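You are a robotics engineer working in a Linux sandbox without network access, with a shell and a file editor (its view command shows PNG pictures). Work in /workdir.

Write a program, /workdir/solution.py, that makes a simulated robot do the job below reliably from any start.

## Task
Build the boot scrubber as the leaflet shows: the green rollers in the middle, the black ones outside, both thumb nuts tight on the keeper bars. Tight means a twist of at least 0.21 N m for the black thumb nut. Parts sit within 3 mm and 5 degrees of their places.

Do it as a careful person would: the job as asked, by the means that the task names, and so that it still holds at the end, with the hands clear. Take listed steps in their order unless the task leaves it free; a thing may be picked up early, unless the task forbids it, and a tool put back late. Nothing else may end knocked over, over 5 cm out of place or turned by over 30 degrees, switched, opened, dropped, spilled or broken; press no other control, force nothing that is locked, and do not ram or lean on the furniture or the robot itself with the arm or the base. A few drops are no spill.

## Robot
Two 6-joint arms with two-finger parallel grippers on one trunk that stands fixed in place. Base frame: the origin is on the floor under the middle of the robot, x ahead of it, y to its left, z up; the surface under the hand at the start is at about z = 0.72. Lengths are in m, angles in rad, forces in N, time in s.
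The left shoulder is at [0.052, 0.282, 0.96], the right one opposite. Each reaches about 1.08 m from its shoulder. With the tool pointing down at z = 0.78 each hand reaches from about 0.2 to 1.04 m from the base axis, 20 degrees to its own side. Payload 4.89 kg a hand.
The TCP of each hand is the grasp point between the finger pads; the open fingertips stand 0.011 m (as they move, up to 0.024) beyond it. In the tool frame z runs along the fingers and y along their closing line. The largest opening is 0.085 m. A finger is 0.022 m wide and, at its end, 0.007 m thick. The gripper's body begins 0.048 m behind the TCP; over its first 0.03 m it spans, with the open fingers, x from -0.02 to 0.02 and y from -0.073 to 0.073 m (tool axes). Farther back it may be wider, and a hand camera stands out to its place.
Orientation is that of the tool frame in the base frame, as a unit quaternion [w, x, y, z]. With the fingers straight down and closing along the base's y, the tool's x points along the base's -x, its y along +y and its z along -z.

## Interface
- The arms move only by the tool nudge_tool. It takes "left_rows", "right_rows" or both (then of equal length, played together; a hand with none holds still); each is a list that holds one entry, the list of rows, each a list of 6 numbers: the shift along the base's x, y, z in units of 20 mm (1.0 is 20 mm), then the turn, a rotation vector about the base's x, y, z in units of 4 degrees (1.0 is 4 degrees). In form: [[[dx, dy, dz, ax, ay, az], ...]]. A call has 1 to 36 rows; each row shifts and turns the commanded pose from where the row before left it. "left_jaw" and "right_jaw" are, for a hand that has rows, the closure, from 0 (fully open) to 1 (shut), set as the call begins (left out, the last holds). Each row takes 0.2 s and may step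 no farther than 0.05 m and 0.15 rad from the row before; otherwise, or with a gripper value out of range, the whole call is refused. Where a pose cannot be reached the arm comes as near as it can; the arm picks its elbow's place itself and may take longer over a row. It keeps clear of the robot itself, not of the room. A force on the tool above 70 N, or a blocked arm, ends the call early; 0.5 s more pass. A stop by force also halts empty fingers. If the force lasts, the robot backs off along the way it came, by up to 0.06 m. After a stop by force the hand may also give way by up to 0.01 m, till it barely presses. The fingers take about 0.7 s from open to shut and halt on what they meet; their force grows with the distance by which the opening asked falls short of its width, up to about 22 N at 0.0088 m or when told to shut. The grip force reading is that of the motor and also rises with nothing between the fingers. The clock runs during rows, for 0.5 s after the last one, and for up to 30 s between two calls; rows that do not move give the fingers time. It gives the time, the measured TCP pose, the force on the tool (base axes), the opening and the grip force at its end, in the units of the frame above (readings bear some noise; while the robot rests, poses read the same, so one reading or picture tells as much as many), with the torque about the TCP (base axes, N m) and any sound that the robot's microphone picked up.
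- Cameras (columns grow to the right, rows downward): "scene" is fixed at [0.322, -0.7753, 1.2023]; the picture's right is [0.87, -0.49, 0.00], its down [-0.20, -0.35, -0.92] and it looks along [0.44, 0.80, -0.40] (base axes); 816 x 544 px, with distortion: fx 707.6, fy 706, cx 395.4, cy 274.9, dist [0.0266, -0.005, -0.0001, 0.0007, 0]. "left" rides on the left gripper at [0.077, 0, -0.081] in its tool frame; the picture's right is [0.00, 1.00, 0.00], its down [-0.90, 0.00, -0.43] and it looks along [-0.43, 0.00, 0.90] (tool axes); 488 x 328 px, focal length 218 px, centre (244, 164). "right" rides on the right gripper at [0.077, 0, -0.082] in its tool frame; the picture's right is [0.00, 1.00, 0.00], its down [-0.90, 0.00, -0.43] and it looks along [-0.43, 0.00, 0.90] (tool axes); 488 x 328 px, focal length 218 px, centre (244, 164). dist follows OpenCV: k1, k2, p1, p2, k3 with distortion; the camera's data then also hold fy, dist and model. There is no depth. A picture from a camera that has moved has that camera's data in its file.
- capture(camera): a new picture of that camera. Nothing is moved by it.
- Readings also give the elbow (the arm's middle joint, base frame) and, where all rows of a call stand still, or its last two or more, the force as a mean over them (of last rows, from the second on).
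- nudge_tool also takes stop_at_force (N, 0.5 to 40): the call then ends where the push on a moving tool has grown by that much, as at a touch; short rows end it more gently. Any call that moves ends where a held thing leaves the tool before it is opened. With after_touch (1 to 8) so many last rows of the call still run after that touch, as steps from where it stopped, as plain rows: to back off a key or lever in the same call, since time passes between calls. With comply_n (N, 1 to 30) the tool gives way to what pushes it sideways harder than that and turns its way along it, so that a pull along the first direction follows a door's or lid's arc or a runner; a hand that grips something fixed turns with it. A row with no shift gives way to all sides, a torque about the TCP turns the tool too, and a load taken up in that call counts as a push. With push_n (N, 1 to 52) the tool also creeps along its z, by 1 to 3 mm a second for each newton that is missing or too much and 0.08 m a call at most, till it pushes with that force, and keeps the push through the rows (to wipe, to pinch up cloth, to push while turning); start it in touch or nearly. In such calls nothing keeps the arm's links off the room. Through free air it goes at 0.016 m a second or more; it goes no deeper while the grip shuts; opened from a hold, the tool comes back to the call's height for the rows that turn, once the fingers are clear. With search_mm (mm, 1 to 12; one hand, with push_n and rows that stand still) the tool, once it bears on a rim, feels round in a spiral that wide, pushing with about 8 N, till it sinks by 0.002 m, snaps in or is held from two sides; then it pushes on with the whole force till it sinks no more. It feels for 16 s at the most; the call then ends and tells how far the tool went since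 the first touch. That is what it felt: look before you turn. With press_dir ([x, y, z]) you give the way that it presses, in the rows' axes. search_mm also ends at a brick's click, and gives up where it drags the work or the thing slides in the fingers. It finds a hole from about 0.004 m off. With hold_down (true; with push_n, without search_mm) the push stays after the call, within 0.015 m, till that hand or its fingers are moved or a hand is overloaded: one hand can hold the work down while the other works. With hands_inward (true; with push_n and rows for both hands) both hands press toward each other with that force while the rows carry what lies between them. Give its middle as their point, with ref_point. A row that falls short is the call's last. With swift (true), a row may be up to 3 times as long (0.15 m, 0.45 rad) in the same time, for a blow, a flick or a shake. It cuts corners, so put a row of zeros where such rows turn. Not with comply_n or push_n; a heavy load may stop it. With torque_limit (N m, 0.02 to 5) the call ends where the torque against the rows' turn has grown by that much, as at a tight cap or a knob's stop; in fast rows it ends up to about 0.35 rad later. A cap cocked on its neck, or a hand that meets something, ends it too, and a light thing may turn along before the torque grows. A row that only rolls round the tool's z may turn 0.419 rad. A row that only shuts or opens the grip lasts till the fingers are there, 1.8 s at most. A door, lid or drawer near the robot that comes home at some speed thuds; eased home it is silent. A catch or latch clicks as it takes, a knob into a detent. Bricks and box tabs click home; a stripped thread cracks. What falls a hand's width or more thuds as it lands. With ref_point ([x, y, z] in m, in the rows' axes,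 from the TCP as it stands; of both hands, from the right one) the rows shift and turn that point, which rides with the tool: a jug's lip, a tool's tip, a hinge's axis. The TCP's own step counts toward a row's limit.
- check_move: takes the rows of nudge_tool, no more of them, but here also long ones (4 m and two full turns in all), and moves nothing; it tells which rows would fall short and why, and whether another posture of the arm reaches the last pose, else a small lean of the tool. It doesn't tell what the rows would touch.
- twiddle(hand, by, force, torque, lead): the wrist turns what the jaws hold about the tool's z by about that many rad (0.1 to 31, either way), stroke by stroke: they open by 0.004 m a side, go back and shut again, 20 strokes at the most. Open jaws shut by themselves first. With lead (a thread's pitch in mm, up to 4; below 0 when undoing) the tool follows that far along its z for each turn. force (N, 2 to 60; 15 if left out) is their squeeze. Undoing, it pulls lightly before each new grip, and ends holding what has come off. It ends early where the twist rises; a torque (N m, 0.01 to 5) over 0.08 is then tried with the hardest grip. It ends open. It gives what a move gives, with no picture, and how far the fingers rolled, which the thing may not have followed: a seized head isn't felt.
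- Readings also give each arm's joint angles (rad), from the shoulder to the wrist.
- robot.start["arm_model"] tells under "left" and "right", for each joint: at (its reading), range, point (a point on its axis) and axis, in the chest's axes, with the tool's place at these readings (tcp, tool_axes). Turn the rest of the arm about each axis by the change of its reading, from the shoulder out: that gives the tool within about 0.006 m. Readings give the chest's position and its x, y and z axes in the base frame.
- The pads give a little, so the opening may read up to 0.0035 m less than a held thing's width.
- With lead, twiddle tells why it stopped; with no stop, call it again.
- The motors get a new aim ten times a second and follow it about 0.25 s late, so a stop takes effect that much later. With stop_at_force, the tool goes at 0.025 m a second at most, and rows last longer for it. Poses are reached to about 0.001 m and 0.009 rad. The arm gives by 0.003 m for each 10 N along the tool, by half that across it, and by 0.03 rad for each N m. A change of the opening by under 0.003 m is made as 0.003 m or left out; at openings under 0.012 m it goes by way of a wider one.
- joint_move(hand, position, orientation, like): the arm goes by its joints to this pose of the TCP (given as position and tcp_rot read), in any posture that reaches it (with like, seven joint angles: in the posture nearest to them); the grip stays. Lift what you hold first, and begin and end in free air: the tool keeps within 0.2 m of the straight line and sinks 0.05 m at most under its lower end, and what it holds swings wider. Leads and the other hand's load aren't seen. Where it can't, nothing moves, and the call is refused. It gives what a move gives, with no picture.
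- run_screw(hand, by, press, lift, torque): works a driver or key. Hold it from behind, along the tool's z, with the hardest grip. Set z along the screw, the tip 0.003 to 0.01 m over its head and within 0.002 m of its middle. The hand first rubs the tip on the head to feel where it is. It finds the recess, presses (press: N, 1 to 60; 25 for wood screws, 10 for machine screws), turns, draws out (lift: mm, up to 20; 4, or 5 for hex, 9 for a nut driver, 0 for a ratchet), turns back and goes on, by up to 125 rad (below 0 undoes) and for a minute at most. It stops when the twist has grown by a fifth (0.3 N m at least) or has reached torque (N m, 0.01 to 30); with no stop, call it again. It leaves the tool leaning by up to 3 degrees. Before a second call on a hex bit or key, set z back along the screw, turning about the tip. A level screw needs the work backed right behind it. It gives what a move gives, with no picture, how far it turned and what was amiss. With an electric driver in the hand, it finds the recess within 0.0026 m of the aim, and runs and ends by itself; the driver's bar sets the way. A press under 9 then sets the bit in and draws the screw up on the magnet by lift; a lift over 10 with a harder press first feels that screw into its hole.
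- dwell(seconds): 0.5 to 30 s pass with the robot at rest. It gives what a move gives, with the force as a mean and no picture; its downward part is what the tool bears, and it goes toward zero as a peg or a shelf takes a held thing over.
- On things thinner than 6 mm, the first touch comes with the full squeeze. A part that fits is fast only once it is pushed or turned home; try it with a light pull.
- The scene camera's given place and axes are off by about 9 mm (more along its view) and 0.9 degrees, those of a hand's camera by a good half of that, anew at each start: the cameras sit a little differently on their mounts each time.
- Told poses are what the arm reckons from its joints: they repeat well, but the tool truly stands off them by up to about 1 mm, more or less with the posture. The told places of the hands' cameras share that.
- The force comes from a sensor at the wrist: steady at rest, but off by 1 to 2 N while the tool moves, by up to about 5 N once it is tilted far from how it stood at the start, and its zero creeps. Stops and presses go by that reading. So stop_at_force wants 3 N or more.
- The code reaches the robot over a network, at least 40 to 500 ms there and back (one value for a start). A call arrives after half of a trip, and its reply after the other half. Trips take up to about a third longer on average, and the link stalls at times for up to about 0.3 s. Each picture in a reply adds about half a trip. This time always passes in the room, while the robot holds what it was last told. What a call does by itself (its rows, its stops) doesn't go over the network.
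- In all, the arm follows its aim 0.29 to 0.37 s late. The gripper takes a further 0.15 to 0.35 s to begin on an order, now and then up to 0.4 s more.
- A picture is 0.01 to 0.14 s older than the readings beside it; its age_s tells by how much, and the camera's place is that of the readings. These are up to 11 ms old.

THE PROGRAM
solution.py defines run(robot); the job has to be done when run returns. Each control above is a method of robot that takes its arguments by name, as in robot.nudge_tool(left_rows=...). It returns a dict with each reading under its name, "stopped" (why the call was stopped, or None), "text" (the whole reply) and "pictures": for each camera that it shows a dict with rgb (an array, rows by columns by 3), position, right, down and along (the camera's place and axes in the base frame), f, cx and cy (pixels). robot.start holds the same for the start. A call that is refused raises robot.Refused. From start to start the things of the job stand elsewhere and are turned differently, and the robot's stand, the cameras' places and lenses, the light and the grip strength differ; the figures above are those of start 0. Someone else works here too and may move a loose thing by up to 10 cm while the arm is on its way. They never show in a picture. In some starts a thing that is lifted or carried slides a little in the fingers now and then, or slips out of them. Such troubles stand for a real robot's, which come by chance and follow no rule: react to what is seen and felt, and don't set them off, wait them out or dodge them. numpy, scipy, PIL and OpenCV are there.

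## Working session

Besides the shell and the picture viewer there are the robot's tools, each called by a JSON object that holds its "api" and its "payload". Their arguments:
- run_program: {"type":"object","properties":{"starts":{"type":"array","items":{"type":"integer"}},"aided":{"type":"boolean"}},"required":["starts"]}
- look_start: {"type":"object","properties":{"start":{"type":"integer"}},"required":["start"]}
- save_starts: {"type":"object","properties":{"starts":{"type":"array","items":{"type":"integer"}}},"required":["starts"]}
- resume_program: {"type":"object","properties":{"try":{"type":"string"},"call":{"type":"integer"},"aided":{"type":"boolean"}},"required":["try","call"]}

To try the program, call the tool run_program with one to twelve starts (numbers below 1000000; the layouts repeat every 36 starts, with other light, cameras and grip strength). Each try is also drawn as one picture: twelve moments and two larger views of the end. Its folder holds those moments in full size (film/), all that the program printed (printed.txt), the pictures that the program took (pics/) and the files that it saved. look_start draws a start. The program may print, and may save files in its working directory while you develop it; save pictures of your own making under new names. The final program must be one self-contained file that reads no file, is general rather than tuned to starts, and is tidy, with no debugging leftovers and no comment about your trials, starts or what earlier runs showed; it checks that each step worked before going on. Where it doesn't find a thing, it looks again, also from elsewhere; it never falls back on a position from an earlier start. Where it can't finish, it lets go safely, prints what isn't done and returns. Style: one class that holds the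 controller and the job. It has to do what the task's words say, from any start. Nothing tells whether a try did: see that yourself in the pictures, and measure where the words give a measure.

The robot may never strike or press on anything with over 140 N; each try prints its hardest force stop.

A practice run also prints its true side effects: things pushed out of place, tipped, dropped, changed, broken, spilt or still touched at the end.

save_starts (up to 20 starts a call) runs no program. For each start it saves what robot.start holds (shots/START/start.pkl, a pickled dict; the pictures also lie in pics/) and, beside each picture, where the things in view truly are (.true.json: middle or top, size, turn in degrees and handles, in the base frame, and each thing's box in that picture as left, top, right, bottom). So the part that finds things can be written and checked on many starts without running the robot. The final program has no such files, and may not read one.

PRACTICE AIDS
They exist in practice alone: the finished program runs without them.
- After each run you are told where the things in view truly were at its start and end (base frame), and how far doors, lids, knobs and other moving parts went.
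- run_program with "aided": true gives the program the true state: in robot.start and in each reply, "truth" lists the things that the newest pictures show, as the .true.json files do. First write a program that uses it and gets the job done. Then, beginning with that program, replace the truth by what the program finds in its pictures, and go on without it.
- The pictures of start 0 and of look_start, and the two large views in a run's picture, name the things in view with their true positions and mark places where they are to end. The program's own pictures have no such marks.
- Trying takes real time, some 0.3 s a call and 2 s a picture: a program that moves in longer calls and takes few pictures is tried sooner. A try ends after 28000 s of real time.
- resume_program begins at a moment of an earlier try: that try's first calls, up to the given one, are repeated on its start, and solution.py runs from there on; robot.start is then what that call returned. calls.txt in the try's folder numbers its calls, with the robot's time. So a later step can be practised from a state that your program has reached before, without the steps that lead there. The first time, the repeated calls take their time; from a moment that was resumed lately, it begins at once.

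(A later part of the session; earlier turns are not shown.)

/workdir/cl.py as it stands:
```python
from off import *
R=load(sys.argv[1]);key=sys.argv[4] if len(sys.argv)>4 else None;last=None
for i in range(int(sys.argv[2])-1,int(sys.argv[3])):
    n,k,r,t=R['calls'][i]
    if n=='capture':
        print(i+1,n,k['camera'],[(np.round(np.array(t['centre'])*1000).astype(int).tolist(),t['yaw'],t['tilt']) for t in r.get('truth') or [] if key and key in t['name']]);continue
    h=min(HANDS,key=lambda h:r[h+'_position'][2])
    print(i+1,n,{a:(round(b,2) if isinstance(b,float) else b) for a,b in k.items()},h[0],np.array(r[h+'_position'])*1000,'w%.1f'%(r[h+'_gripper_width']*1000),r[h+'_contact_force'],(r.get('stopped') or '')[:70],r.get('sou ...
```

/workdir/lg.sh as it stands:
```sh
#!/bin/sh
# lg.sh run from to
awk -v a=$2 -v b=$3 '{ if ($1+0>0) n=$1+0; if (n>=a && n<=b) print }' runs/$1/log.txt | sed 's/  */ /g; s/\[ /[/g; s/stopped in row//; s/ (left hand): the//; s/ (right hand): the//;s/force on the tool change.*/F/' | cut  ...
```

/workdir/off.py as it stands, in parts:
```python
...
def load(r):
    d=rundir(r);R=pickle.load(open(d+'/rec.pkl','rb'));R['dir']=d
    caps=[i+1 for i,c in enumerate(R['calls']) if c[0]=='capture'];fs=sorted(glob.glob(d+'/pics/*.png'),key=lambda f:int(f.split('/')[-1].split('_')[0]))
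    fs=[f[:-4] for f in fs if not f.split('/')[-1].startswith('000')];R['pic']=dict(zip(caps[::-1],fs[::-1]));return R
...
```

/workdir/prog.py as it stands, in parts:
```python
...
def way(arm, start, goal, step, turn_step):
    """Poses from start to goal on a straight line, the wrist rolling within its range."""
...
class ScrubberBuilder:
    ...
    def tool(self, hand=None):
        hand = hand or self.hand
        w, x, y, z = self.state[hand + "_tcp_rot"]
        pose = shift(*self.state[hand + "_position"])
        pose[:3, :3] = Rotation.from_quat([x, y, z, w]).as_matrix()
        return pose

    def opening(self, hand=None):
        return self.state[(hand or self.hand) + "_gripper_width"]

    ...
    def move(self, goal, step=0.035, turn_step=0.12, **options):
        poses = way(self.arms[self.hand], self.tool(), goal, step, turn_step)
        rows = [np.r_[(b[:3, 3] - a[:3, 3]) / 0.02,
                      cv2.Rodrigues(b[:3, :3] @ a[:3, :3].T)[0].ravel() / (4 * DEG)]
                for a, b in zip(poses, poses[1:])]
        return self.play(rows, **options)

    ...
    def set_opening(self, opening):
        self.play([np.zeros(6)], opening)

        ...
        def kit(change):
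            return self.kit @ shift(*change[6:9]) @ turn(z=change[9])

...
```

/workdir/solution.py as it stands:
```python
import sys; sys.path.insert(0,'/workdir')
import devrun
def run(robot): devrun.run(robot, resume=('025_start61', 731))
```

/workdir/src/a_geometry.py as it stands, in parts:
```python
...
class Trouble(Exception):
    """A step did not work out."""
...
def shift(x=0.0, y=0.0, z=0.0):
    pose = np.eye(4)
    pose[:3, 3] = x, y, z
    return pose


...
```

```bash
cd /workdir && cat > chaos2.py <<'E'
from devrun import *
import random,devrun
class Chaos(Dev):
    def __init__(s,robot):
        super().__init__(robot);s.left={'roller':2,'bar':2,'nut':3};s.rng=random.Random(int(abs(s.tool('left')[0,3])*1e4)+int(robot.start['pictures']['left']['rgb'].sum())%1000);prog.MOST_STEPS=36;s.mode=None
    def seat(s,put):
        k=s.held.kind.split()[-1];s.mode=s.rng.choice(['carry','hover','hover',None]) if s.left[k]>0 else None
        if s.mode: s.left[k]-=1
        try: return super().seat(put)
        finally: s.mode=None
    def drop(s,a,g,f):
        k=s.held.kind
        P=way(s.arms[s.hand],a,g,.005,.05);i=int(f*(len(P)-1));j=max(0,i-6)
        if j: s.go(P[j],step=.02)
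        w=s.opening();s.held=None;s.move(P[i],step=.008,opening=w+.012);s.set_opening(w+.012)
        print(s.robot.n,'DROP',s.mode,k,(inv(s.kit)@s.tool())[:3,3]*1000,file=s.log)
        raise Trouble('chaos')
    def go(s,goal,**kw):
        if s.mode=='hover' and s.held and kw.get('step')==.015:
            s.drop(s.tool(),goal,s.rng.uniform(.5,1))
        return super().go(goal,**kw)
    def travel(s,goal,opening=None):
        if s.mode=='carry' and s.held:
            a=s.tool();z=max(a[2,3],goal[2,3],s.kit[2,3]+.09)
            a=shift(z=z-a[2,3])@a;g=shift(z=z-goal[2,3])@goal;s.go(a,step=.025);s.drop(a,g,s.rng.uniform(.1,.7))
        return super().travel(goal,opening)
def run(robot): devrun.run(robot,Chaos)
E
printf "import sys; sys.path.insert(0,'/workdir')\nimport chaos2\ndef run(robot): chaos2.run(robot)\n" > solution.py; python3 -c "import chaos2"
```

```text
(no output)
```

{"api": "run_program", "payload": {"starts": [37,44,50,65], "aided": true}}

```text
start 37: the program ran to its end; ended at 3218 s after 1438 calls; force stops 0; side effects: none; picture: runs/027_start37/film.png
truly, at the start (base frame, m): black brush roller middle [0.723, 0.106, 0.754], turned 0.0 degrees; green brush roller middle [0.723, 0.168, 0.754], turned 0.0 degrees; green brush roller middle [0.876, -0.146, 0.738], turned 90.0 degrees; black brush roller middle [0.723, -0.288, 0.754], turned 0.0 degrees; yellow keeper bar middle [0.752, 0.289, 0.738], turned -91.0 degrees; yellow keeper bar middle [0.723, -0.35, 0.738], turned -90.0 degrees; black thumb nut middle [0.881, 0.224, 0.728], turned 22.0 degrees; black thumb nut middle [0.819, -0.409, 0.74], turned -5.0 degrees; boot scrubber frame middle [0.723, -0.06, 0.763], turned -90.0 degrees; boot scrubber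 kit board middle [0.713, -0.06, 0.739], turned -90.0 degrees; blue work t-shirt middle [0.805, 0.452, 0.774], its own corners (two of the hem, then the upper outer ends) [[0.844, 0.531, 0.722], [0.803, 0.488, 0.721], [0.751, 0.536, 0.746], [0.787, 0.53, 0.721]], the middle of its top edge [0.797, 0.436, 0.813], 10% lying open
truly, at the end (base frame, m): black brush roller middle [0.639, -0.06, 0.763], turned -90.0 degrees; green brush roller middle [0.695, -0.06, 0.763], turned -90.0 degrees; green brush roller middle [0.751, -0.061, 0.763], turned 90.0 degrees; black brush roller middle [0.807, -0.061, 0.763], turned 90.0 degrees; yellow keeper bar middle [0.724, 0.039, 0.774], turned -90.0 degrees; yellow keeper bar middle [0.723, -0.161, 0.774], turned -90.0 degrees; black thumb nut middle [0.723, 0.04, 0.788], turned -51.0 degrees; black thumb nut middle [0.754, -0.201, 0.746], turned -12.0 degrees
['296 >> Trying again: the keeper bar slipped out of the fingers.', '411 >> A keeper bar was laid handier.', '554 >> A thumb nut was laid handier.', '564 >> Trying again: the left hand did not arrive: None.', '648 >> A thumb nut was laid handier.', '716 >> Trying again: the thumb nut no longer lies where it was.', '761 >> Trying again: the thumb nut no longer lies where it was.'] 7 {'l': 0.28}

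start 44: the program ran to its end; ended at 2473 s after 1129 calls; force stops 0; side effects: none; picture: runs/027_start44/film.png
truly, at the start (base frame, m): black brush roller middle [0.773, 0.106, 0.754], turned 0.0 degrees; green brush roller middle [0.773, 0.168, 0.754], turned 0.0 degrees; green brush roller middle [0.773, -0.226, 0.754], turned 0.0 degrees; black brush roller middle [0.773, -0.288, 0.754], turned 0.0 degrees; yellow keeper bar middle [0.831, 0.219, 0.738], turned 94.0 degrees; yellow keeper bar middle [0.773, -0.35, 0.738], turned -90.0 degrees; black thumb nut middle [0.922, 0.11, 0.728], turned 26.0 degrees; black thumb nut middle [0.801, -0.426, 0.74], turned -25.0 degrees; boot scrubber frame middle [0.773, -0.06, 0.763], turned -90.0 degrees; boot scrubber kit board middle [0.763, -0.06, 0.739], turned -90.0 degrees
truly, at the end (base frame, m): black brush roller middle [0.881, -0.007, 0.763], turned -91.0 degrees; green brush roller middle [0.825, -0.008, 0.763], turned -90.0 degrees; green brush roller middle [0.769, -0.007, 0.763], turned -90.0 degrees; black brush roller middle [0.713, -0.007, 0.763], turned 90.0 degrees; yellow keeper bar middle [0.798, 0.093, 0.774], turned -91.0 degrees; yellow keeper bar middle [0.796, -0.107, 0.774], turned -90.0 degrees; black thumb nut middle [0.797, 0.093, 0.788], turned -139.0 degrees; black thumb nut middle [0.797, -0.107, 0.788], turned -40.0 degrees
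['134 >> Trying again: the frame is not seen where it was.', '231 >> Trying again: the right hand did not arrive: None.', '232 >> While laying a part down, the right hand did not arrive: None.', '244 >> Trying again: the frame is not seen where it was.', '349 >> Trying again: the left hand did not arrive: None.', '649 >> Trying again: the fingers met something on their way to the keeper bar.', '684 >> Trying again: the fingers met something on their way to the keeper bar.'] 8 {'r': 0.28, 'l': 0.28}

start 50: the program ran to its end; ended at 1680 s after 737 calls; force stops 0; side effects: none; picture: runs/027_start50/film.png
truly, at the start (base frame, m): black brush roller middle [0.773, 0.106, 0.754], turned 0.0 degrees; green brush roller middle [0.773, 0.168, 0.754], turned 0.0 degrees; green brush roller middle [0.773, -0.226, 0.754], turned 0.0 degrees; black brush roller middle [0.932, -0.234, 0.738], turned -94.0 degrees; yellow keeper bar middle [0.773, 0.23, 0.738], turned -90.0 degrees; yellow keeper bar middle [0.773, -0.35, 0.738], turned -90.0 degrees; black thumb nut middle [0.924, 0.111, 0.728], turned -98.0 degrees; black thumb nut middle [0.762, -0.449, 0.73], turned -167.0 degrees; blue work t-shirt middle [0.855, 0.452, 0.774], its own corners (two of the hem, then the upper outer ends) [[0.894, 0.531, 0.722], [0.853, 0.487, 0.721], [0.801, 0.536, 0.746], [0.837, 0.53, 0.721]], the middle of its top edge [0.847, 0.436, 0.813], 10% lying open; boot scrubber frame middle [0.773, -0.06, 0.763], turned -90.0 degrees; boot scrubber kit board middle [0.763, -0.06, 0.739], turned -90.0 degrees
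truly, at the end (base frame, m): black brush roller middle [0.857, -0.06, 0.763], turned 90.0 degrees; green brush roller middle [0.8, -0.06, 0.763], turned -90.0 degrees; green brush roller middle [0.745, -0.06, 0.763], turned 90.0 degrees; black brush roller middle [0.689, -0.06, 0.763], turned -90.0 degrees; yellow keeper bar middle [0.773, 0.039, 0.774], turned -90.0 degrees; yellow keeper bar middle [0.773, -0.16, 0.774], turned -90.0 degrees; black thumb nut middle [0.773, 0.04, 0.788], turned -74.0 degrees; black thumb nut middle [0.773, -0.16, 0.788], turned 165.0 degrees
['292 >> Trying again: the keeper bar no longer lies where it was.', '451 >> A keeper bar was laid handier.', '555 >> A thumb nut was laid handier.', '620 >> A thumb nut was laid handier.', '737 >> Built; both thumb nuts bore 0.28 N m.'] 8 {'r': 0.28, 'l': 0.28}

start 65: the program ran to its end; ended at 2193 s after 985 calls; force stops 0; side effects: none; picture: runs/027_start65/film.png
truly, at the start (base frame, m): black brush roller middle [0.773, 0.156, 0.754], turned 0.0 degrees; green brush roller middle [0.773, 0.218, 0.754], turned 0.0 degrees; green brush roller middle [0.773, -0.176, 0.754], turned 0.0 degrees; black brush roller middle [0.773, -0.238, 0.754], turned 0.0 degrees; yellow keeper bar middle [0.773, 0.28, 0.738], turned -90.0 degrees; yellow keeper bar middle [0.773, -0.3, 0.738], turned -90.0 degrees; black thumb nut middle [0.757, 0.326, 0.74], turned 81.0 degrees; black thumb nut middle [0.778, -0.363, 0.74], turned -120.0 degrees; boot scrubber frame middle [0.773, -0.01, 0.763], turned -90.0 degrees; boot scrubber kit board middle [0.763, -0.01, 0.739], turned -90.0 degrees
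truly, at the end (base frame, m): black brush roller middle [0.884, -0.074, 0.763], turned 88.0 degrees; green brush roller middle [0.771, -0.07, 0.763], turned -92.0 degrees; green brush roller middle [0.827, -0.071, 0.763], turned 88.0 degrees; black brush roller middle [0.715, -0.068, 0.763], turned 88.0 degrees; yellow keeper bar middle [0.802, 0.029, 0.774], turned -92.0 degrees; yellow keeper bar middle [0.796, -0.17, 0.774], turned -92.0 degrees; black thumb nut middle [0.803, 0.029, 0.788], turned -166.0 degrees; black thumb nut middle [0.796, -0.171, 0.788], turned -98.0 degrees
['148 >> Trying again: the frame is not seen where it was.', '224 >> Trying again: the far green roller does not sit right.', '523 >> Trying again: the fingers met something on their way to the keeper bar.', '558 >> Trying again: the fingers met something on their way to the keeper bar.', '635 >> A keeper bar was laid handier.', '882 >> Trying again: the thumb nut slipped out of the fingers.', '928 >> A thumb nut was laid handier.'] 8 {'r': 0.28, 'l': 0.28}
```

```bash
cd /workdir && sh lg.sh 027_start44 60 360 170 | grep -v 'sits\|leaflet\|entry\|seated' | cut -c1-175; cat > t7.py <<'E'
import pickle,sys
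R=pickle.load(open(f'runs/{sys.argv[1]}/rec.pkl','rb'));last={}
for i,c in enumerate(R['calls'],1):
    for t in c[2].get('truth') or []:
        if any(k in t['name'] for k in sys.argv[2:]):
            v=([round(x*1000) for x in t['centre']],t['yaw'])
            if t['name'] not in last or max(abs(a-b) for a,b in zip(v[0],last[t['name']][0]))>2: print(i,t['name'],v)
            last[t['name']]=v
E
python3 t7.py 027_start44 frame board; python3 t7.py 027_start65 frame board
```

```text
 61 t92 r survey gr[0 -166 22]s1.81; gr[-0 228 22]s1.72; bl[1 -228 20]s1.82; bl[0 166 22]s1.75; ke[57 279 7]s1.91; ke[1 -290 5]s1.91; th[150 170 -2]s1.77; th[29 -366 10]s
 67 t108 r inspect green roller m0.83 n128 d[-0.1 -0. 0. ][8. -0.2 -0. ] share 0.75 err[-0.2 -0.7 -1. ] dyaw -0.1
 70 t116 r pre green roller m0.84 n71 d[0.8 -0.1 0. ][0. -0. -0.] share 0.89 err[0.6 -0.9 -1. ] dyaw -0.1
 plan 0.8 grip[-22. 0. 12.1] pitch0 take c0.0 w53 lean0 put c0.8 w46 lean0 far green roller
 79 t132 r held green roller m0.82 n65 d[-0.9 -0.2 0.1][-0. 0. 0.1] err[0.5 0.4 -1.6] dyaw -0.1 other 0.83 [-0.9 -0.2 0.1] -0 start err[0.3 1.3 -1.7] dyaw -0.2
 79 t132 r follow m0.96 n100 d[0.1 0. -0.3][0. 0. 0.1] err[0.1 -0.7 -0.8] -0.01
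82 DROP hover green roller [27.3 -30.3 83. ]
 82 >> Trying again: chaos.
 92 t154 r follow m0.92 n363 d[-0.1 -0. 0.2][0. 0. -0.1] err[-0. -0.7 -0.6] -0.08
105 t173 l survey gr[-0 228 21]s1.68; gr[25 -25 40]s1.60; bl[1 -228 20]s1.88; bl[0 166 21]s1.79; ke[57 279 6]s1.90; ke[1 -290 4]s1.92; th[150 170 -3]s1.80; th[29 -366 9]s
111 t189 l inspect green roller m0.84 n129 d[-0.1 -0. -0. ][1.5 -0.1 0. ] share 0.72 err[0.2 -0.7 0.2] dyaw -0.1
115 t202 r pre green roller m0.85 n61 d[0.3 -0.4 -0.1][-0. -0. 0.] share 0.89 err[0.5 -1. 0.2] dyaw -0.1
 plan 4.4 grip[-36. 0. 12.1] pitch0 take c0.3 w53 lean6 put c2.8 w46 lean0 far green roller
122 t216 r held green roller m0.59 n58 d[0.1 -0. -0. ][0. -0. -0.] err[0.1 -0.1 -3.1] dyaw -0.2 other 0.81 [-0.1 -0. 3.8] -6 start err[0.1 -0.1 -3.1] dyaw -0.1
122 t216 r follow m0.11 n95 d[-0.3 -0.3 0. ][0. 0. -0.] err[-29.3 78. -0.5] -0.09
124 DROP hover green roller [28.3 -63.2 83.8]
124 >> Trying again: chaos.
134 t238 r follow m0.17 n367 d[1.7 1.1 -0.1][0. 0. 0.] err[-27.3 79.4 -0.7] -0.08
134 >> Trying again: the frame is not seen where it was.
159 t277 r calib right m0.89 n759 d[0.1 0.5 -0.9][-0. -0. 0.] kit[2. -4.8 0.6] -0.11 views 7
181 t311 l calib left m0.89 n782 d[-0. 0.2 -0.2][-0. 0. -0.1] kit[-0.4 0. 0.4] 0.15 views 7
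194 t330 r survey gr[24 -21 45]s1.58; gr[-28 27 37]s1.69; bl[-2 167 22]s1.80; bl[1 -226 20]s1.81; bl[-6 -562 17]s0.81; ke[54 281 6]s1.92; ke[2 -288 7]s1.93; th[31 -364 11
203 t349 r follow m0.91 n359 d[0.3 0. -0. ][0. 0. -0.] err[0.1 -0.8 0.6] -2.14
216 t368 l survey gr[24 -21 47]s1.60; gr[-28 27 36]s1.64; bl[1 -226 20]s1.83; bl[-1 167 22]s1.79; bl[-12 -562 17]s0.87; ke[55 280 6]s1.93; ke[2 -288 5]s1.90; th[30 -365 1
223 t390 r inspect green roller m0.73 n131 d[-0.5 -0.2 -0. ][-8.2 -0.1 0. ] share 0.85 err[-0.6 -0.9 0.5] dyaw 0.1
226 t398 r pre green roller m0.83 n58 d[0.7 0.2 0.1][0. 0. -0.1] share 0.93 err[-0.3 -0.2 0.8] dyaw 0.0
 plan 2.9 grip[-36. 0. 12.1] pitch0 take c0.5 w53 lean12 put c1.6 w46 lean0 far green roller
231 >> Trying again: the right hand did not arrive: None.
232 >> While laying a part down, the right hand did not arrive: None.
244 t433 r follow m0.13 n354 d[0.6 -0.1 -0.5][0. 0. -0.1] err[5.8 -132.9 0.1] -2.27
244 >> Trying again: the frame is not seen where it was.
269 t473 r calib right m0.83 n744 d[0.3 0.1 -0. ][0.1 -0.1 0.1] kit[1.7 2.6 0.5] -0.45 views 7
291 t514 l calib left m0.82 n777 d[0.2 -0.2 0.3][-0. -0.1 0.1] kit[-0.3 -0. 0.2] 0.06 views 7
304 t541 r survey gr[17 65 22]s1.68; gr[70 -26 41]s1.64; bl[1 -229 19]s1.90; bl[0 166 22]s1.81; ke[57 278 6]s1.87; ke[1 -290 6]s1.91; th[29 -367 11]s1.75; th[-4 384 5]s1.
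313 t561 r follow m0.85 n385 d[0. 0. 0.1][0. 0. 0.] err[-0.3 -0.4 0.6] -0.40
326 t582 l survey gr[17 65 22]s1.67; gr[70 -25 42]s1.60; bl[1 -228 19]s1.88; bl[1 165 22]s1.80; ke[58 278 6]s1.88; ke[1 -291 5]s1.91; th[-4 384 5]s1.07; th[29 -367 10]s1.
332 t598 l inspect green roller m0.80 n126 d[-0.1 0.1 0.1][4.6 -0.2 -0. ] share 0.78 err[0.3 -0.6 0.9] dyaw -0.5
335 t618 l pre green roller m0.81 n75 d[0.6 -0.8 -0. ][-0. 0. 0.2] share 0.94 err[0.9 -1.4 0.9] dyaw -0.3
 plan 13.1 grip[-22. 0. 19.1] pitch0 take c8.7 w53 lean30 put c0.4 w46 lean0 far green roller
344 t636 l held green roller m0.67 n78 d[-0.5 -0.4 -0. ][0. -0. -0.] err[0.1 -0.8 1.4] dyaw -0.4 other 0.67 [-0.5 -0.5 -0.1] -0 start err[0.4 -1.2 1.5] dyaw -0.4
344 t636 l follow m0.98 n102 d[-0.2 -0.2 -0.4][0. 0. -0.] err[-0.8 -0.6 0.3] -0.41
349 >> Trying again: the left hand did not arrive: None.
1 boot scrubber frame ([773, -60, 763], -90.0)
1 boot scrubber kit board ([763, -60, 739], -90.0)
120 boot scrubber frame ([802, -139, 763], -92.0)
120 boot scrubber kit board ([791, -138, 739], -92.0)
231 boot scrubber frame ([812, -155, 763], -91.0)
231 boot scrubber kit board ([802, -154, 739], -91.0)
232 boot scrubber frame ([797, -7, 763], -90.0)
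232 boot scrubber kit board ([787, -8, 739], -90.0)
1 boot scrubber frame ([773, -10, 763], -90.0)
1 boot scrubber kit board ([763, -10, 739], -90.0)
119 boot scrubber frame ([800, -71, 763], -92.0)
119 boot scrubber kit board ([789, -70, 739], -91.0)
```

```bash
cd /workdir && python3 cl.py 027_start44 112 123 green | cut -c1-200; python3 cl.py 027_start44 224 233 green | cut -c1-200;  python3 cl.py 027_start44 344 351 green | cut -c1-200; sh lg.sh 027_start65 100 135 170 | grep -v 'sits\|leaflet\|entry\|seated\|survey'; python3 cl.py 027_start65 108 121 green | cut -c1-200
```

```text
112 nudge_tool {'left_jaw': 0.0} r [ 449.4 -310.  1029.4] w85.2 [0.1, -0.3, -0.2]  
113 nudge_tool {'right_jaw': 0.38} r [736.6 161.2 820. ] w53.2 [-0.2, -0.1, -0.3]  
114 dwell {'seconds': 0.5} r [736.7 160.9 821. ] w53.2 [-0.3, 0.0, -0.2]  
115 capture right [([773, 168, 754], 0.0, 0), ([798, -88, 771], 92.0, 17)]
116 nudge_tool {} r [737.7 161.  806. ] w53.2 [0.2, 0.0, 0.0]  
117 nudge_tool {'stop_at_force': 6} r [737.4 165.8 765.9] w53.2 [-0.3, -0.1, 0.2]  
118 nudge_tool {'right_jaw': 1.0} r [737.4 165.8 766.2] w37.2 [0.0, 0.0, 0.6]  
119 nudge_tool {'stop_at_force': 15} r [737.2 166.2 810.9] w37.2 [-0.1, 0.1, -1.1]  
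120 nudge_tool {} r [ 800.2 -148.2  816.1] w37.2 [0.2, -0.1, 0.7]  
121 dwell {'seconds': 0.5} r [ 800.  -148.1  816. ] w37.2 [0.1, -0.4, 0.6]  
122 capture right [([800, -112, 807], 90.0, 6), ([826, -165, 771], 90.0, 17)]
123 nudge_tool {'right_jaw': 0.42} r [ 801.1 -123.8  814.9] w49.6 [0.6, -1.0, 0.2]  
224 nudge_tool {'right_jaw': 0.38} r [ 740.9 -149.2  828.3] w53.2 [0.1, 0.3, -0.6]  
225 dwell {'seconds': 0.5} r [ 741.  -149.2  828.2] w53.2 [0.1, 0.3, -0.6]  
226 capture right [([775, -111, 769], 48.0, 14), ([827, -165, 771], 90.0, 17)]
227 nudge_tool {} r [ 744.1 -145.5  813.2] w53.2 [-0.2, -0.2, -0.4]  
228 nudge_tool {'stop_at_force': 6} r [ 749.3 -138.5  773. ] w53.2 [-0.1, 0.3, -0.6]  
229 nudge_tool {'right_jaw': 1.0} r [ 749.2 -138.5  773.4] w37.6 [0.0, 0.0, -0.5]  
230 nudge_tool {'stop_at_force': 15} r [ 749.5 -138.6  818.1] w37.6 [0.6, 0.1, -1.5]  
231 nudge_tool {} r [ 822.7 -218.9  820.9] w37.6 [-13.3, 19.6, 11.1]  
232 nudge_tool {} r [782.1  72.9 800.1] w36.8 [-0.2, -24.2, 7.1]  
233 nudge_tool {'stop_at_force': 4} r [781.7  72.6 796.6] w36.8 [0.4, -4.2, -0.2] stopped in row 3 (right hand): the force on the tool changed by as muc 
344 capture left [([824, 43, 803], -90.0, 0), ([867, -35, 771], 61.0, 39)]
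345 nudge_tool {} l [824.1  15.8 824.8] w36.8 [-3.4, 7.8, 5.2]  
346 nudge_tool {} l [823.3  13.5 805. ] w37.2 [-11.7, 9.8, 18.3]  
347 nudge_tool {} l [823.3  13.4 804.7] w37.2 [-17.8, 10.5, 31.3]  
348 nudge_tool {} l [822.6  13.3 801.8] w38.0 [-27.0, 11.6, 37.2]  
349 nudge_tool {} l [828.5  12.5 781.5] w38.0 [-4.3, -0.5, 3.5]  
350 nudge_tool {} l [829.4  12.7 830.1] w38.0 [0.4, 0.2, -0.3]  
351 nudge_tool {} l [776.2 220.6 832.9] w38.0 [0.6, -0.2, -0.5]  
111 t190 l inspect green roller m0.77 n126 d[-0. -0. 0.1][2.2 -0.1 -0. ] share 0.71 err[-0.2 -0.3 0.6] dyaw -0.1
114 t200 l pre green roller m0.84 n68 d[0.7 -0.1 -0.3][-0. 0.2 0. ] share 0.87 err[0.6 -0.4 0.3] dyaw -0.1
 plan 6.2 grip[-36. 0. 12.1] pitch0 take c0.0 w53 lean0 put c5.4 w46 lean6 far green roller
121 t214 l held green roller m0.44 n62 d[1.5 -0.3 0.1][0. -0. 0.1] err[0.4 2. -5.1] dyaw 0.2 other 0.75 [1.8 -0.2 9. ] -14 start err[0.1 0.5 -5.2] dyaw 0.1
121 t214 l follow m0.15 n116 d[1.7 -0.3 -0.4][0. 0. 0.] err[-25.7 60.3 0.1] -0.11
127 t221 l insert green roller h17.0 F[-0.9, 0.5, 2.6] T[0.02, -0.1, 0.02] w36.4 g31.7  4 F
131 t226 l held green roller m0.39 n55 d[2.4 0.1 0. ][0. -0. -0.] err[-1.1 8.8 -16.9] dyaw 2.5 other 0.68 [-2.2 0.2 -2.5] -6 start err[-1.1 6.4 -16.9] dyaw 2.5
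131 t226 l follow m0.14 n94 d[1.8 -0. -0.4][0. 0. 0.] err[-25.6 60.6 0.2] -0.11
108 capture left [([773, 218, 754], 0.0, 0), ([805, -41, 771], 85.0, 24)]
109 nudge_tool {'left_jaw': 0.0} l [774.6 182.7 880.4] w85.3 [-0.3, 0.2, 0.2]  
110 dwell {'seconds': 0.5} l [774.5 182.6 880.7] w85.3 [-0.2, 0.5, -0.2]  
111 capture left [([773, 218, 754], 0.0, 0), ([805, -41, 771], 85.0, 24)]
112 nudge_tool {'left_jaw': 0.38} l [736.8 217.  821.6] w53.0 [0.1, 0.3, 0.3]  
113 dwell {'seconds': 0.5} l [736.7 216.9 821.5] w53.0 [-0.3, 0.2, 0.3]  
114 capture left [([773, 218, 754], 0.0, 0), ([805, -41, 771], 85.0, 24)]
115 nudge_tool {} l [737.4 217.8 806.6] w53.0 [-0.1, 0.1, 0.2]  
116 nudge_tool {'stop_at_force': 6} l [737.5 217.7 765.8] w53.0 [-0.3, 0.3, 0.6]  
117 nudge_tool {'left_jaw': 1.0} l [737.4 217.7 765.7] w36.4 [-0.2, 0.1, 0.5]  
118 nudge_tool {'stop_at_force': 15} l [736.9 217.9 810.9] w36.4 [0.2, 0.0, -0.5]  
119 nudge_tool {} l [800.  -91.8 815.3] w36.7 [-0.2, 0.6, -0.5]  
120 dwell {'seconds': 0.5} l [800.1 -91.4 815.2] w36.7 [-0.1, 0.4, -0.4]  
121 capture left [([800, -56, 808], 88.0, 8), ([832, -100, 771], 83.0, 33)]
```

```bash
cd /workdir && wc -l src/*.py prog.py && cat src/d_job.py | sed -n 1,420p
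```

```text
   306 src/a_geometry.py
   219 src/b_vision.py
   142 src/c_grips.py
   846 src/d_job.py
  1513 prog.py
  3026 total
# ----------------------------------------------------------------------------- the job

PARKED = {"right": shift(0.45, -0.31, 1.03) @ DOWN, "left": shift(0.45, 0.31, 1.03) @ DOWN}
BENCH_AREA = (-0.21, 0.35, -0.61, 0.61)
BEHIND_BOARD = (0.116, 0.37, -0.61, 0.61)
FRAME_AREA = (-0.2, 0.2, -0.3, 0.3)         # where a part may lie on top of other things
THREAD_LENGTH = 6 * MM          # that a nut runs down, after sliding onto its stud
SURE_SCORE = 1.12               # of 2; below it, what looks like a part may be a shadow
MOST_STEPS = 30
TRIAL_TWISTS = (0.28, 0.28, 0.25, 0.23)     # N m; a nut is tight from 0.21 on


class ScrubberBuilder:
    """Controls the robot and takes it through the leaflet's steps."""

    def __init__(self, robot):
        self.robot = robot
        self.state = robot.start
        chest = np.array(self.state["chest position"])
        self.arms = {h: arm_geometry(self.state["arm_model"][h], chest) for h in HANDS}
        self.told_mounts = {h: inv(self.tool(h)) @ self.told_camera(self.state["pictures"][h])
                            for h in HANDS}
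        self.mounts = dict(self.told_mounts)    # the cameras' poses in the tools' axes
        self.woods = {h: np.array([170.0, 142.0, 115.0]) for h in HANDS}
        self.kit = None
        self.kits = {}                          # the kit's pose as each calibrated hand has it
        self.hand = HANDS[0]                    # the one at work; the other is parked
        self.held = None
        self.loose = []
        self.leaflet = None
        self.cloth = []
        self.fitted = set()
        self.twists = {}                        # that the tightened nuts have borne

    # ---- readings and plain moves

    def tool(self, hand=None):
        hand = hand or self.hand
        w, x, y, z = self.state[hand + "_tcp_rot"]
        pose = shift(*self.state[hand + "_position"])
        pose[:3, :3] = Rotation.from_quat([x, y, z, w]).as_matrix()
        return pose

    def opening(self, hand=None):
        return self.state[(hand or self.hand) + "_gripper_width"]

    def play(self, rows, opening=None, **options):
        """Plays rows on the working hand and returns why they were stopped, if they were."""
        if opening is not None:
            options[self.hand + "_jaw"] = float(np.clip(1 - opening / FULL_OPENING, 0, 1))
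        for first in range(0, len(rows), 36):
            options[self.hand + "_rows"] = [np.asarray(rows[first:first + 36], float).tolist()]
            self.state = self.robot.nudge_tool(**options)
            self.check_hold()
            if self.state["stopped"]:
                return self.state["stopped"]
        return None

    def move(self, goal, step=0.035, turn_step=0.12, **options):
        poses = way(self.arms[self.hand], self.tool(), goal, step, turn_step)
        rows = [np.r_[(b[:3, 3] - a[:3, 3]) / 0.02,
                      cv2.Rodrigues(b[:3, :3] @ a[:3, :3].T)[0].ravel() / (4 * DEG)]
                for a, b in zip(poses, poses[1:])]
        return self.play(rows, **options)

    def go(self, goal, **options):
        """A move through free air, which has to arrive."""
        stopped = self.move(goal, **options)
        if stopped or norm(self.tool()[:3, 3] - goal[:3, 3]) > 8 * MM:
            raise Trouble(f"the {self.hand} hand did not arrive: {stopped}")

    def go_exactly(self, goal):
        for _ in range(4):
            miss = inv(self.tool()) @ goal
            if norm(miss[:3, 3]) < 0.35 * MM and norm(cv2.Rodrigues(miss[:3, :3])[0]) < 0.004:
                return
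            self.go(goal, step=0.015)

    def set_opening(self, opening):
        self.play([np.zeros(6)], opening)

    def check_hold(self):
        """Notices when the held part has turned between the fingers, or has left them."""
        if self.held and (self.opening() < self.held.width - 5 * MM
                          or "left the tool" in (self.state["stopped"] or "")):
            self.state = self.robot.dwell(seconds=1.0)
            kind, self.held.width = self.held.kind, self.opening()
            if self.opening() > 3 * MM:
                raise Trouble(f"the {kind} slipped between the fingers")
            self.held = None
            raise Trouble(f"the {kind} slipped out of the fingers")

    # ---- keeping clear

    def obstacles(self, but=None):
        """Two lists of (pose, solids): what things lie on, and everything else."""
        others = [(self.kit, FRAME + CLEATS + CRADLES + WALLS + self.cloth),
                  (self.kit @ shift(0.19, 0, -0.012) @ turn(y=LEAFLET_LEAN)
                   if self.leaflet is None else self.leaflet, [LEAFLET])]
        others += [(self.kit @ PLACES[name][1], KINDS[PLACES[name][0]].solids)
                   for name in self.fitted]
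        others += [(part.pose, KINDS[part.kind].solids) for part in self.loose
                   if part is not but and part.score > SURE_SCORE]
        return [(self.kit, [BOARD, BENCH])], others

    def reach_cost(self, hand, tool):
        stand = posture(self.arms[hand], tool)
        from_idle_hand = norm(stand.links[:, :2] - PARKED[OTHER[hand]][:2, 3], axis=1).min()
        if stand.spare < 14 * MM or abs(stand.roll) > 2.8 or from_idle_hand < 0.22:
            return math.inf
        lean = math.acos(np.clip(-tool[2, 2], -1, 1))
        return ((lean / (20 * DEG)) ** 2 + max(0, 2 - stand.spare / 0.02)
                + 0.2 * abs(stand.roll) + 3 * max(0, abs(stand.roll) - 2.3))

    def room_cost(self, hand, option, obstacles, wanted):
        """What it costs that hand and arm have less than the wanted room around them."""
        ground, others = obstacles
        links = posture(self.arms[hand], option.tool).links
        if clearance(ground + others, links, LINK_RADII) < 0:
            return math.inf
        points = moved(option.tool, hand_skin(round(option.opening / MM)))
        gaps = np.array([clearance(ground, points) * 1.5, clearance(others, points)])
        if gaps.min() < wanted / 4 - 2 * MM:
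            return math.inf
        return 8 * (np.maximum(1 - gaps / wanted, 0) ** 2).sum()

    def cheapest(self, hand, options, obstacles, wanted=4 * MM, limit=math.inf):
        """The option with the least cost, once reach and room are counted in."""
        best = NO_OPTION._replace(cost=limit)
        rated = [o._replace(cost=o.cost + self.reach_cost(hand, o.tool)) for o in options
                 if o.tool[2, 2] < -0.45 and o.cost < limit]
        for option in sorted(rated, key=lambda o: o.cost):
            if option.cost >= best.cost:
                break
            cost = option.cost + self.room_cost(hand, option, obstacles, wanted)
            if cost < best.cost:
                best = option._replace(cost=cost)
        return best if best.tool is not None else NO_OPTION

    def travel(self, goal, opening=None):
        """Goes to a pose by the lowest route that keeps hand, arm and load clear."""
        arm, start = self.arms[self.hand], self.tool()
        ground, others = self.obstacles()
        points = [hand_skin(round(width / MM)) for width in {self.opening(), opening or 0} if width]
        if self.held:
            points += [moved(self.held.pose, skin(body, 12 * MM))
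                       for body in KINDS[self.held.kind].solids]
        points = np.vstack(points or [hand_skin(0)])

        def room(pose):
            stand = posture(arm, pose)
            return min(clearance(ground + others, moved(pose, points)), stand.spare * 4,
                       clearance(others, stand.links, LINK_RADII) + 15 * MM, 15 * MM)

        def raised(pose, height):
            return shift(z=max(0, self.kit[2, 3] + height - pose[2, 3])) @ pose

        enough = min(room(start), room(goal)) - 1 * MM
        best = (-math.inf, None)
        for height in (0, 0.10, 0.125, 0.16, 0.21, 0.28):
            stops = [start, raised(start, height), raised(goal, height), goal]
            legs = [(a, b) for a, b in zip(stops, stops[1:]) if not np.allclose(a, b)]
            least = min((room(pose) for a, b in legs for pose in way(arm, a, b, 0.015, 0.12)),
                        default=enough)
            if least > best[0]:
                best = (least, legs)
            if least >= enough:
                break
        if best[0] < min(enough, 0) - 2 * MM:
            raise Trouble(f"no clear way for the {self.hand} hand")
        for _, stop in best[1]:
            self.go(stop, opening=opening, step=0.025 if self.held else 0.035)

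    def use(self, hand):
        """Sets this hand to work, after parking the other one."""
        idle = OTHER[hand]
        if norm((self.tool(idle) - PARKED[idle])[:3, 3]) > 0.02:
            self.hand = idle
            self.travel(PARKED[idle], FULL_OPENING)
        self.hand = hand
        self.kit = self.kits.get(hand, self.kit)

    def withdraw(self, length):
        """Draws the tool straight back."""
        self.move(self.tool() @ shift(z=-length), step=0.012)

    # ---- pictures

    @staticmethod
    def told_camera(picture):
        pose = shift(*picture["position"])
        axes = np.array([picture["right"], picture["down"], picture["along"]]).T
        pose[:3, :3] = Rotation.from_matrix(axes).as_matrix()
        return pose

    def make_view(self, hand, picture):
        tool = self.told_camera(picture) @ inv(self.told_mounts[hand])
        tool[:3, 3] = self.state[hand + "_position"]
        view = SimpleNamespace(
            rgb=cv2.GaussianBlur(np.asarray(picture["rgb"], np.float32), (0, 0), 0.7) + 4,
            tool=tool, camera=tool @ self.mounts[hand], focal=picture["f"],
            centre=np.array([picture["cx"], picture["cy"]]) - 0.5)
        hidden = cover(view, tool, finger_solids(self.opening(hand)) + [KNUCKLES],
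                       3 if hand in self.kits else 14)
        view.free = (~hidden).astype(np.float32)
        if self.kit is not None:
            wood = is_wood(view.rgb) & cover(view, self.kit, [BOARD]) & ~hidden
            if wood.sum() > 1500:
                self.woods[hand] = np.median(view.rgb[wood], axis=0)
        view.features, view.masks = colour_maps(view.rgb, self.woods[hand])
        return view

    def look(self, hand=None):
        hand = hand or self.hand
        self.state = self.robot.dwell(seconds=0.5)
        self.check_hold()
        return self.make_view(hand, self.robot.capture(camera=hand)["pictures"][hand])

    def viewpoints(self, hand, target, slants, span, yaws, angles):
        """Tool poses from which the camera sees the target from `span` away, one for each
        slant (a horizontal vector, in radians off straight down), and their cost. The target
        shows at one of `angles` off the tool's z. Far targets are seen from nearer the arm,
        and hemmed-in ones from farther away."""
        outward = (target - self.arms[hand].shoulder) * (1, 1, 0)
        obstacles = self.obstacles()
        best = (math.inf, None)
        for farther, extra in itertools.product((0, 0.06, 0.12), np.arange(0, 41, 8) * DEG):
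            cost = farther / 0.015 + extra / (8 * DEG)
            if cost >= best[0]:
                continue
            chosen = []
            for slant in slants:
                slant = slant + outward / norm(outward) * extra
                sight = turn(*np.cross(slant, UP))[:3, :3] @ -UP
                options = []
                for yaw, angle in itertools.product(yaws, angles):
                    level = turn(z=yaw) @ DOWN
                    ray = level[:3, :3] @ (-math.sin(angle * DEG), 0, math.cos(angle * DEG))
                    tool = turn(*swing(ray, sight)) @ level
                    tool[:3, 3] = (target - (span + farther) * sight
                                   - tool[:3, :3] @ self.mounts[hand][:3, 3])
                    options.append(Option(0, tool, FULL_OPENING))
                chosen.append(self.cheapest(hand, options, obstacles, 25 * MM))
            cost += np.mean([option.cost for option in chosen])
            if cost < best[0]:
                best = (cost, [option.tool for option in chosen])
        return best

    def look_at(self, target, slants, span, yaws, angles=(0, 14, 27), hands=None):
        """Pictures of a target, taken by the hand that is best placed for them."""
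        plans = [(self.viewpoints(hand, target, slants, span, yaws, angles), hand)
                 for hand in hands or self.kits]
        (_, tools), hand = min(plans, key=lambda plan: plan[0][0] + 0.7 * (plan[1] != self.hand))
        views = []
        for tool in tools or []:
            self.use(hand)
            self.travel(tool, FULL_OPENING)
            views.append(self.look())
        return views

    def look_closely(self, kind, pose):
        """Pictures of a part from several sides; a long part lies across them."""
        along = (self.kit if kind == "thumb nut" else pose)[:3, 0]
        yaw = math.atan2(along[1], along[0])
        if kind == "thumb nut":
            azimuths, slant, span, yaws = (0, 120, 240), 20, 0.17, range(0, 360, 45)
        else:
            azimuths, slant, span, yaws = (90, 270), 13, 0.22, (90, 270)
        slants = [turn(z=yaw + a * DEG)[:3, 0] * slant * DEG for a in azimuths]
        return self.look_at(pose[:3, 3], slants, span, [yaw + a * DEG for a in yaws])

    # ---- finding the kit

    def spot_kit(self, views):
        """The rough pose of the board, from the wood around the grey frame."""
        cell, origin = 5 * MM, shift(0.2, -0.8, BENCH_Z + BOARD_THICKNESS)
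        chart = plan_view(views, [is_wood(view.rgb).astype(np.float32) for view in views],
                          origin, (220, 340), cell)
        patches = [(-0.19, 0.17, -0.41, 0.41, -0.5), (-0.155, 0.135, -0.375, 0.375, 1.0),
                   (-0.11, 0.11, -0.25, 0.25, 0.0), (-0.1, 0.1, -0.1, 0.1, -0.5)]
        angles = np.arange(-70, 71, 2) * DEG
        return next(matches(chart, origin, patches, angles, 0.9, cell), (None, 0))[0]

    def find_kit(self):
        """Looks for the board from where the hands are, then from higher up and to the sides."""
        views = [self.look(hand) for hand in HANDS]
        kit = self.spot_kit(views)
        for yaw, hand in itertools.product((0, 50, -50), HANDS):
            if kit is None:
                self.hand = hand
                self.go(shift(z=0.12) @ PARKED[hand] @ turn(z=yaw * DEG), opening=FULL_OPENING)
                views.append(self.look())
                kit = self.spot_kit(views)
        if kit is None:
            raise Trouble("the kit's board is not to be seen")
        self.kit = kit

    def calibrate(self, hand):
        """Finds the kit's pose, and how the hand's camera sits, from views of the frame."""
        ahead, left = self.kit[:3, 0], self.kit[:3, 1]
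        yaw = math.atan2(ahead[1], ahead[0])
        near = -1 if hand == "right" else 1
        stations = [(0, 0, 14 * ahead, 0.27), (0, 90, 14 * left, 0.24), (0, 0, 34 * ahead, 0.22),
                    (-0.09 * near, 0, 14 * ahead, 0.19), (0, -90, -14 * left, 0.24),
                    (0, 90 * -near, 34 * -near * left, 0.22), (0.09 * near, 0, 14 * ahead, 0.19)]
        if self.viewpoints(hand, self.kit[:3, 3], [14 * DEG * ahead], 0.27, [yaw], [14])[0] > 8:
            return
        views = [view for y, spin, slant, span in stations for view in self.look_at(
            moved(self.kit, (0, y, 0.02)), [slant * DEG], span, [yaw + spin * DEG], [14], [hand])]

        def kit(change):
            return self.kit @ shift(*change[6:9]) @ turn(z=change[9])

        marks = self.frame_marks()
        sights = [(view, marks, lambda c, view=view: inv(view.camera @ nudge(c)) @ kit(c))
                  for view in self.without_fitted(views)]
        spread = np.multiply([4, 4, 8, 0.5, 0.5, 0.5, 6, 6, 1, 1.5],
                             [MM] * 3 + [DEG] * 3 + [MM] * 3 + [DEG])
        fit = Fit(None, 0, 0)
        for x, y, depth, reach in itertools.product((0, 7, -7), (0, 7, -7), (0, 12, -12), (10, 18)):
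            if fit.match < 0.85:
                guess = np.array([0, 0, depth, 0, 0, 0, x, y, 0, 0]) * MM
                fit = max(fit, fit_edges(sights, spread, (reach, reach, 8, 5, 3, 2, 2), guess),
                          key=lambda fit: fit.match)
        self.debug("calib", hand, fit=fit, views=views)
        if len(views) > 3 and fit.match > 0.7:
            self.mounts[hand] = self.mounts[hand] @ nudge(fit.change)
            self.kit = self.kits[hand] = kit(fit.change)

    def frame_marks(self):
        """What shows of the frame, with the bars that are on it."""
        marks = list(FLOOR_MARKS)
        for s, name in zip(SIDES, ("right keeper bar", "left keeper bar")):
            marks += fitted_bar_marks(s) if name in self.fitted else wall_marks(s)
        return marks

    def without_fitted(self, views):
        """The views without the fitted rollers and nuts, which hide some of the frame."""
        for kind, place in (PLACES[name] for name in self.fitted):
            if kind != "keeper bar":
                views = [masked(view, cover(view, self.kit @ place, KINDS[kind].solids[:1], 3))
                         for view in views]
        return views

    def follow_kit(self, views, marks):
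        """Corrects the kit's pose by what these views show of its marks, if they show them."""
        pose, fit = fit_pose(self.without_fitted(views), marks, self.kit, (1, 1, 0.5, 0, 0, 0.15))
        self.debug("follow", fit=fit, views=views, marks=marks, pose=pose)
        if fit.match > 0.45:
            self.kit = self.kits[self.hand] = pose
        return fit.match > 0.45

    # ---- finding the parts

    def chart(self, views, colour, height, area=BENCH_AREA):
        """A map of a colour in an area at this height above the board, and the map's origin."""
        x0, x1, y0, y1 = area
        origin = self.kit @ shift(x0, y0, height)
        shape = round((x1 - x0) / CELL), round((y1 - y0) / CELL)
        return plan_view(views, [view.masks[colour] for view in views], origin, shape), origin

    def find_bystanders(self, views):
        """Finds the leaflet, whose pictures look like parts, and any cloth on the bench."""
        for view in views:
            blue, bench = view.rgb[..., 2], cover(view, self.kit, [BARE_BENCH])
            white = blue > 1.27 * np.median(blue[bench] if bench.any() else blue)
            view.masks["white"] = white.astype(np.float32)
        chart, origin = self.chart(views, "white", -BOARD_THICKNESS, BEHIND_BOARD)
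        patches = [(-0.03, 0.014, -0.24, 0.24, -1.0), (0, 0.014, -0.21, 0.21, 1.0)]
        foot, _ = next(matches(chart, origin, patches, np.arange(-24, 25) * DEG, 1.1), (None, 0))
        if foot is not None:
            self.leaflet = foot @ turn(y=LEAFLET_LEAN)
            self.debug("leaflet", pose=foot)
        chart, origin = self.chart(views, "blue", 0.01)
        blue = cv2.morphologyEx(np.uint8(chart > 0), cv2.MORPH_OPEN, np.ones((5, 5), np.uint8))
        self.cloth = []
        for column, row, columns, rows, area in cv2.connectedComponentsWithStats(blue)[2][1:]:
            if area > 500:
                x, y = ((inv(self.kit) @ origin)[:2, 3] + (row * CELL, column * CELL)) / MM
                x1, y1 = x + rows * CELL / MM, y + columns * CELL / MM
                self.cloth += [solid((x + inset, x1 - inset), (y + inset, y1 - inset), (-12, top))
                               for inset, top in ((15, 25), (32, 140))]

    def spot_parts(self, views, least_score=0.55):
        """The loose parts that these views show, scored by their colour and their edges."""
        if self.leaflet is not None:
            views = [masked(view, cover(view, self.leaflet, [LEAFLET_PRINT])) for view in views]
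        known = [(PLACES[name][0], self.kit @ PLACES[name][1]) for name in self.fitted]
        parts = []
        for name, kind in KINDS.items():
            alike = [(pose, KINDS[other].solids) for other, pose
                     in known + [(part.kind, part.pose) for part in parts]
                     if KINDS[other].colour == kind.colour]
            rest = views
            for pose, solids in alike:
                rest = [masked(view, cover(view, pose, solids, 3)) for view in rest]
            angles = np.arange(0, 180, 45 if name == "thumb nut" else 4) * DEG
            found = []
            for rise, area in ((0, BENCH_AREA), (0.025, FRAME_AREA), (0.05, FRAME_AREA)):
                chart, origin = self.chart(rest, kind.colour, kind.height + rise, area)
                found += [(score - 2 * rise, rise, pose) for pose, score in itertools.islice(
                    matches(chart, origin, kind.blob, angles, least_score), 4)]
            for score, rise, pose in found:
                if not any(other > score and level != rise and norm((rival - pose)[:2, 3]) < 0.05
                           for other, level, rival in found):
                    better, fit = fit_pose(views, kind.marks, pose, (5, 5, 8, 0, 4, 3),
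                                           (8, 6, 4, 3, 2))
                    parts.append(SimpleNamespace(kind=name, score=min(score, 1) + fit.match,
                                                 pose=better if fit.match > 0.35 else pose))
        return parts

    def survey(self):
        """Looks over the bench from above and lists the loose parts."""
        ahead = self.kit[:3, 0]
        yaw = math.atan2(ahead[1], ahead[0])
        views = []
        for s in sorted(SIDES, reverse=self.hand == "left"):
            for x, y, slant, span in ((0, 0.29, 15, 0.44), (0.12, 0.17, 12, 0.37)):
                views += self.look_at(moved(self.kit, (x, s * y, 0)), [slant * DEG * ahead], span,
                                      [yaw], [15])
```

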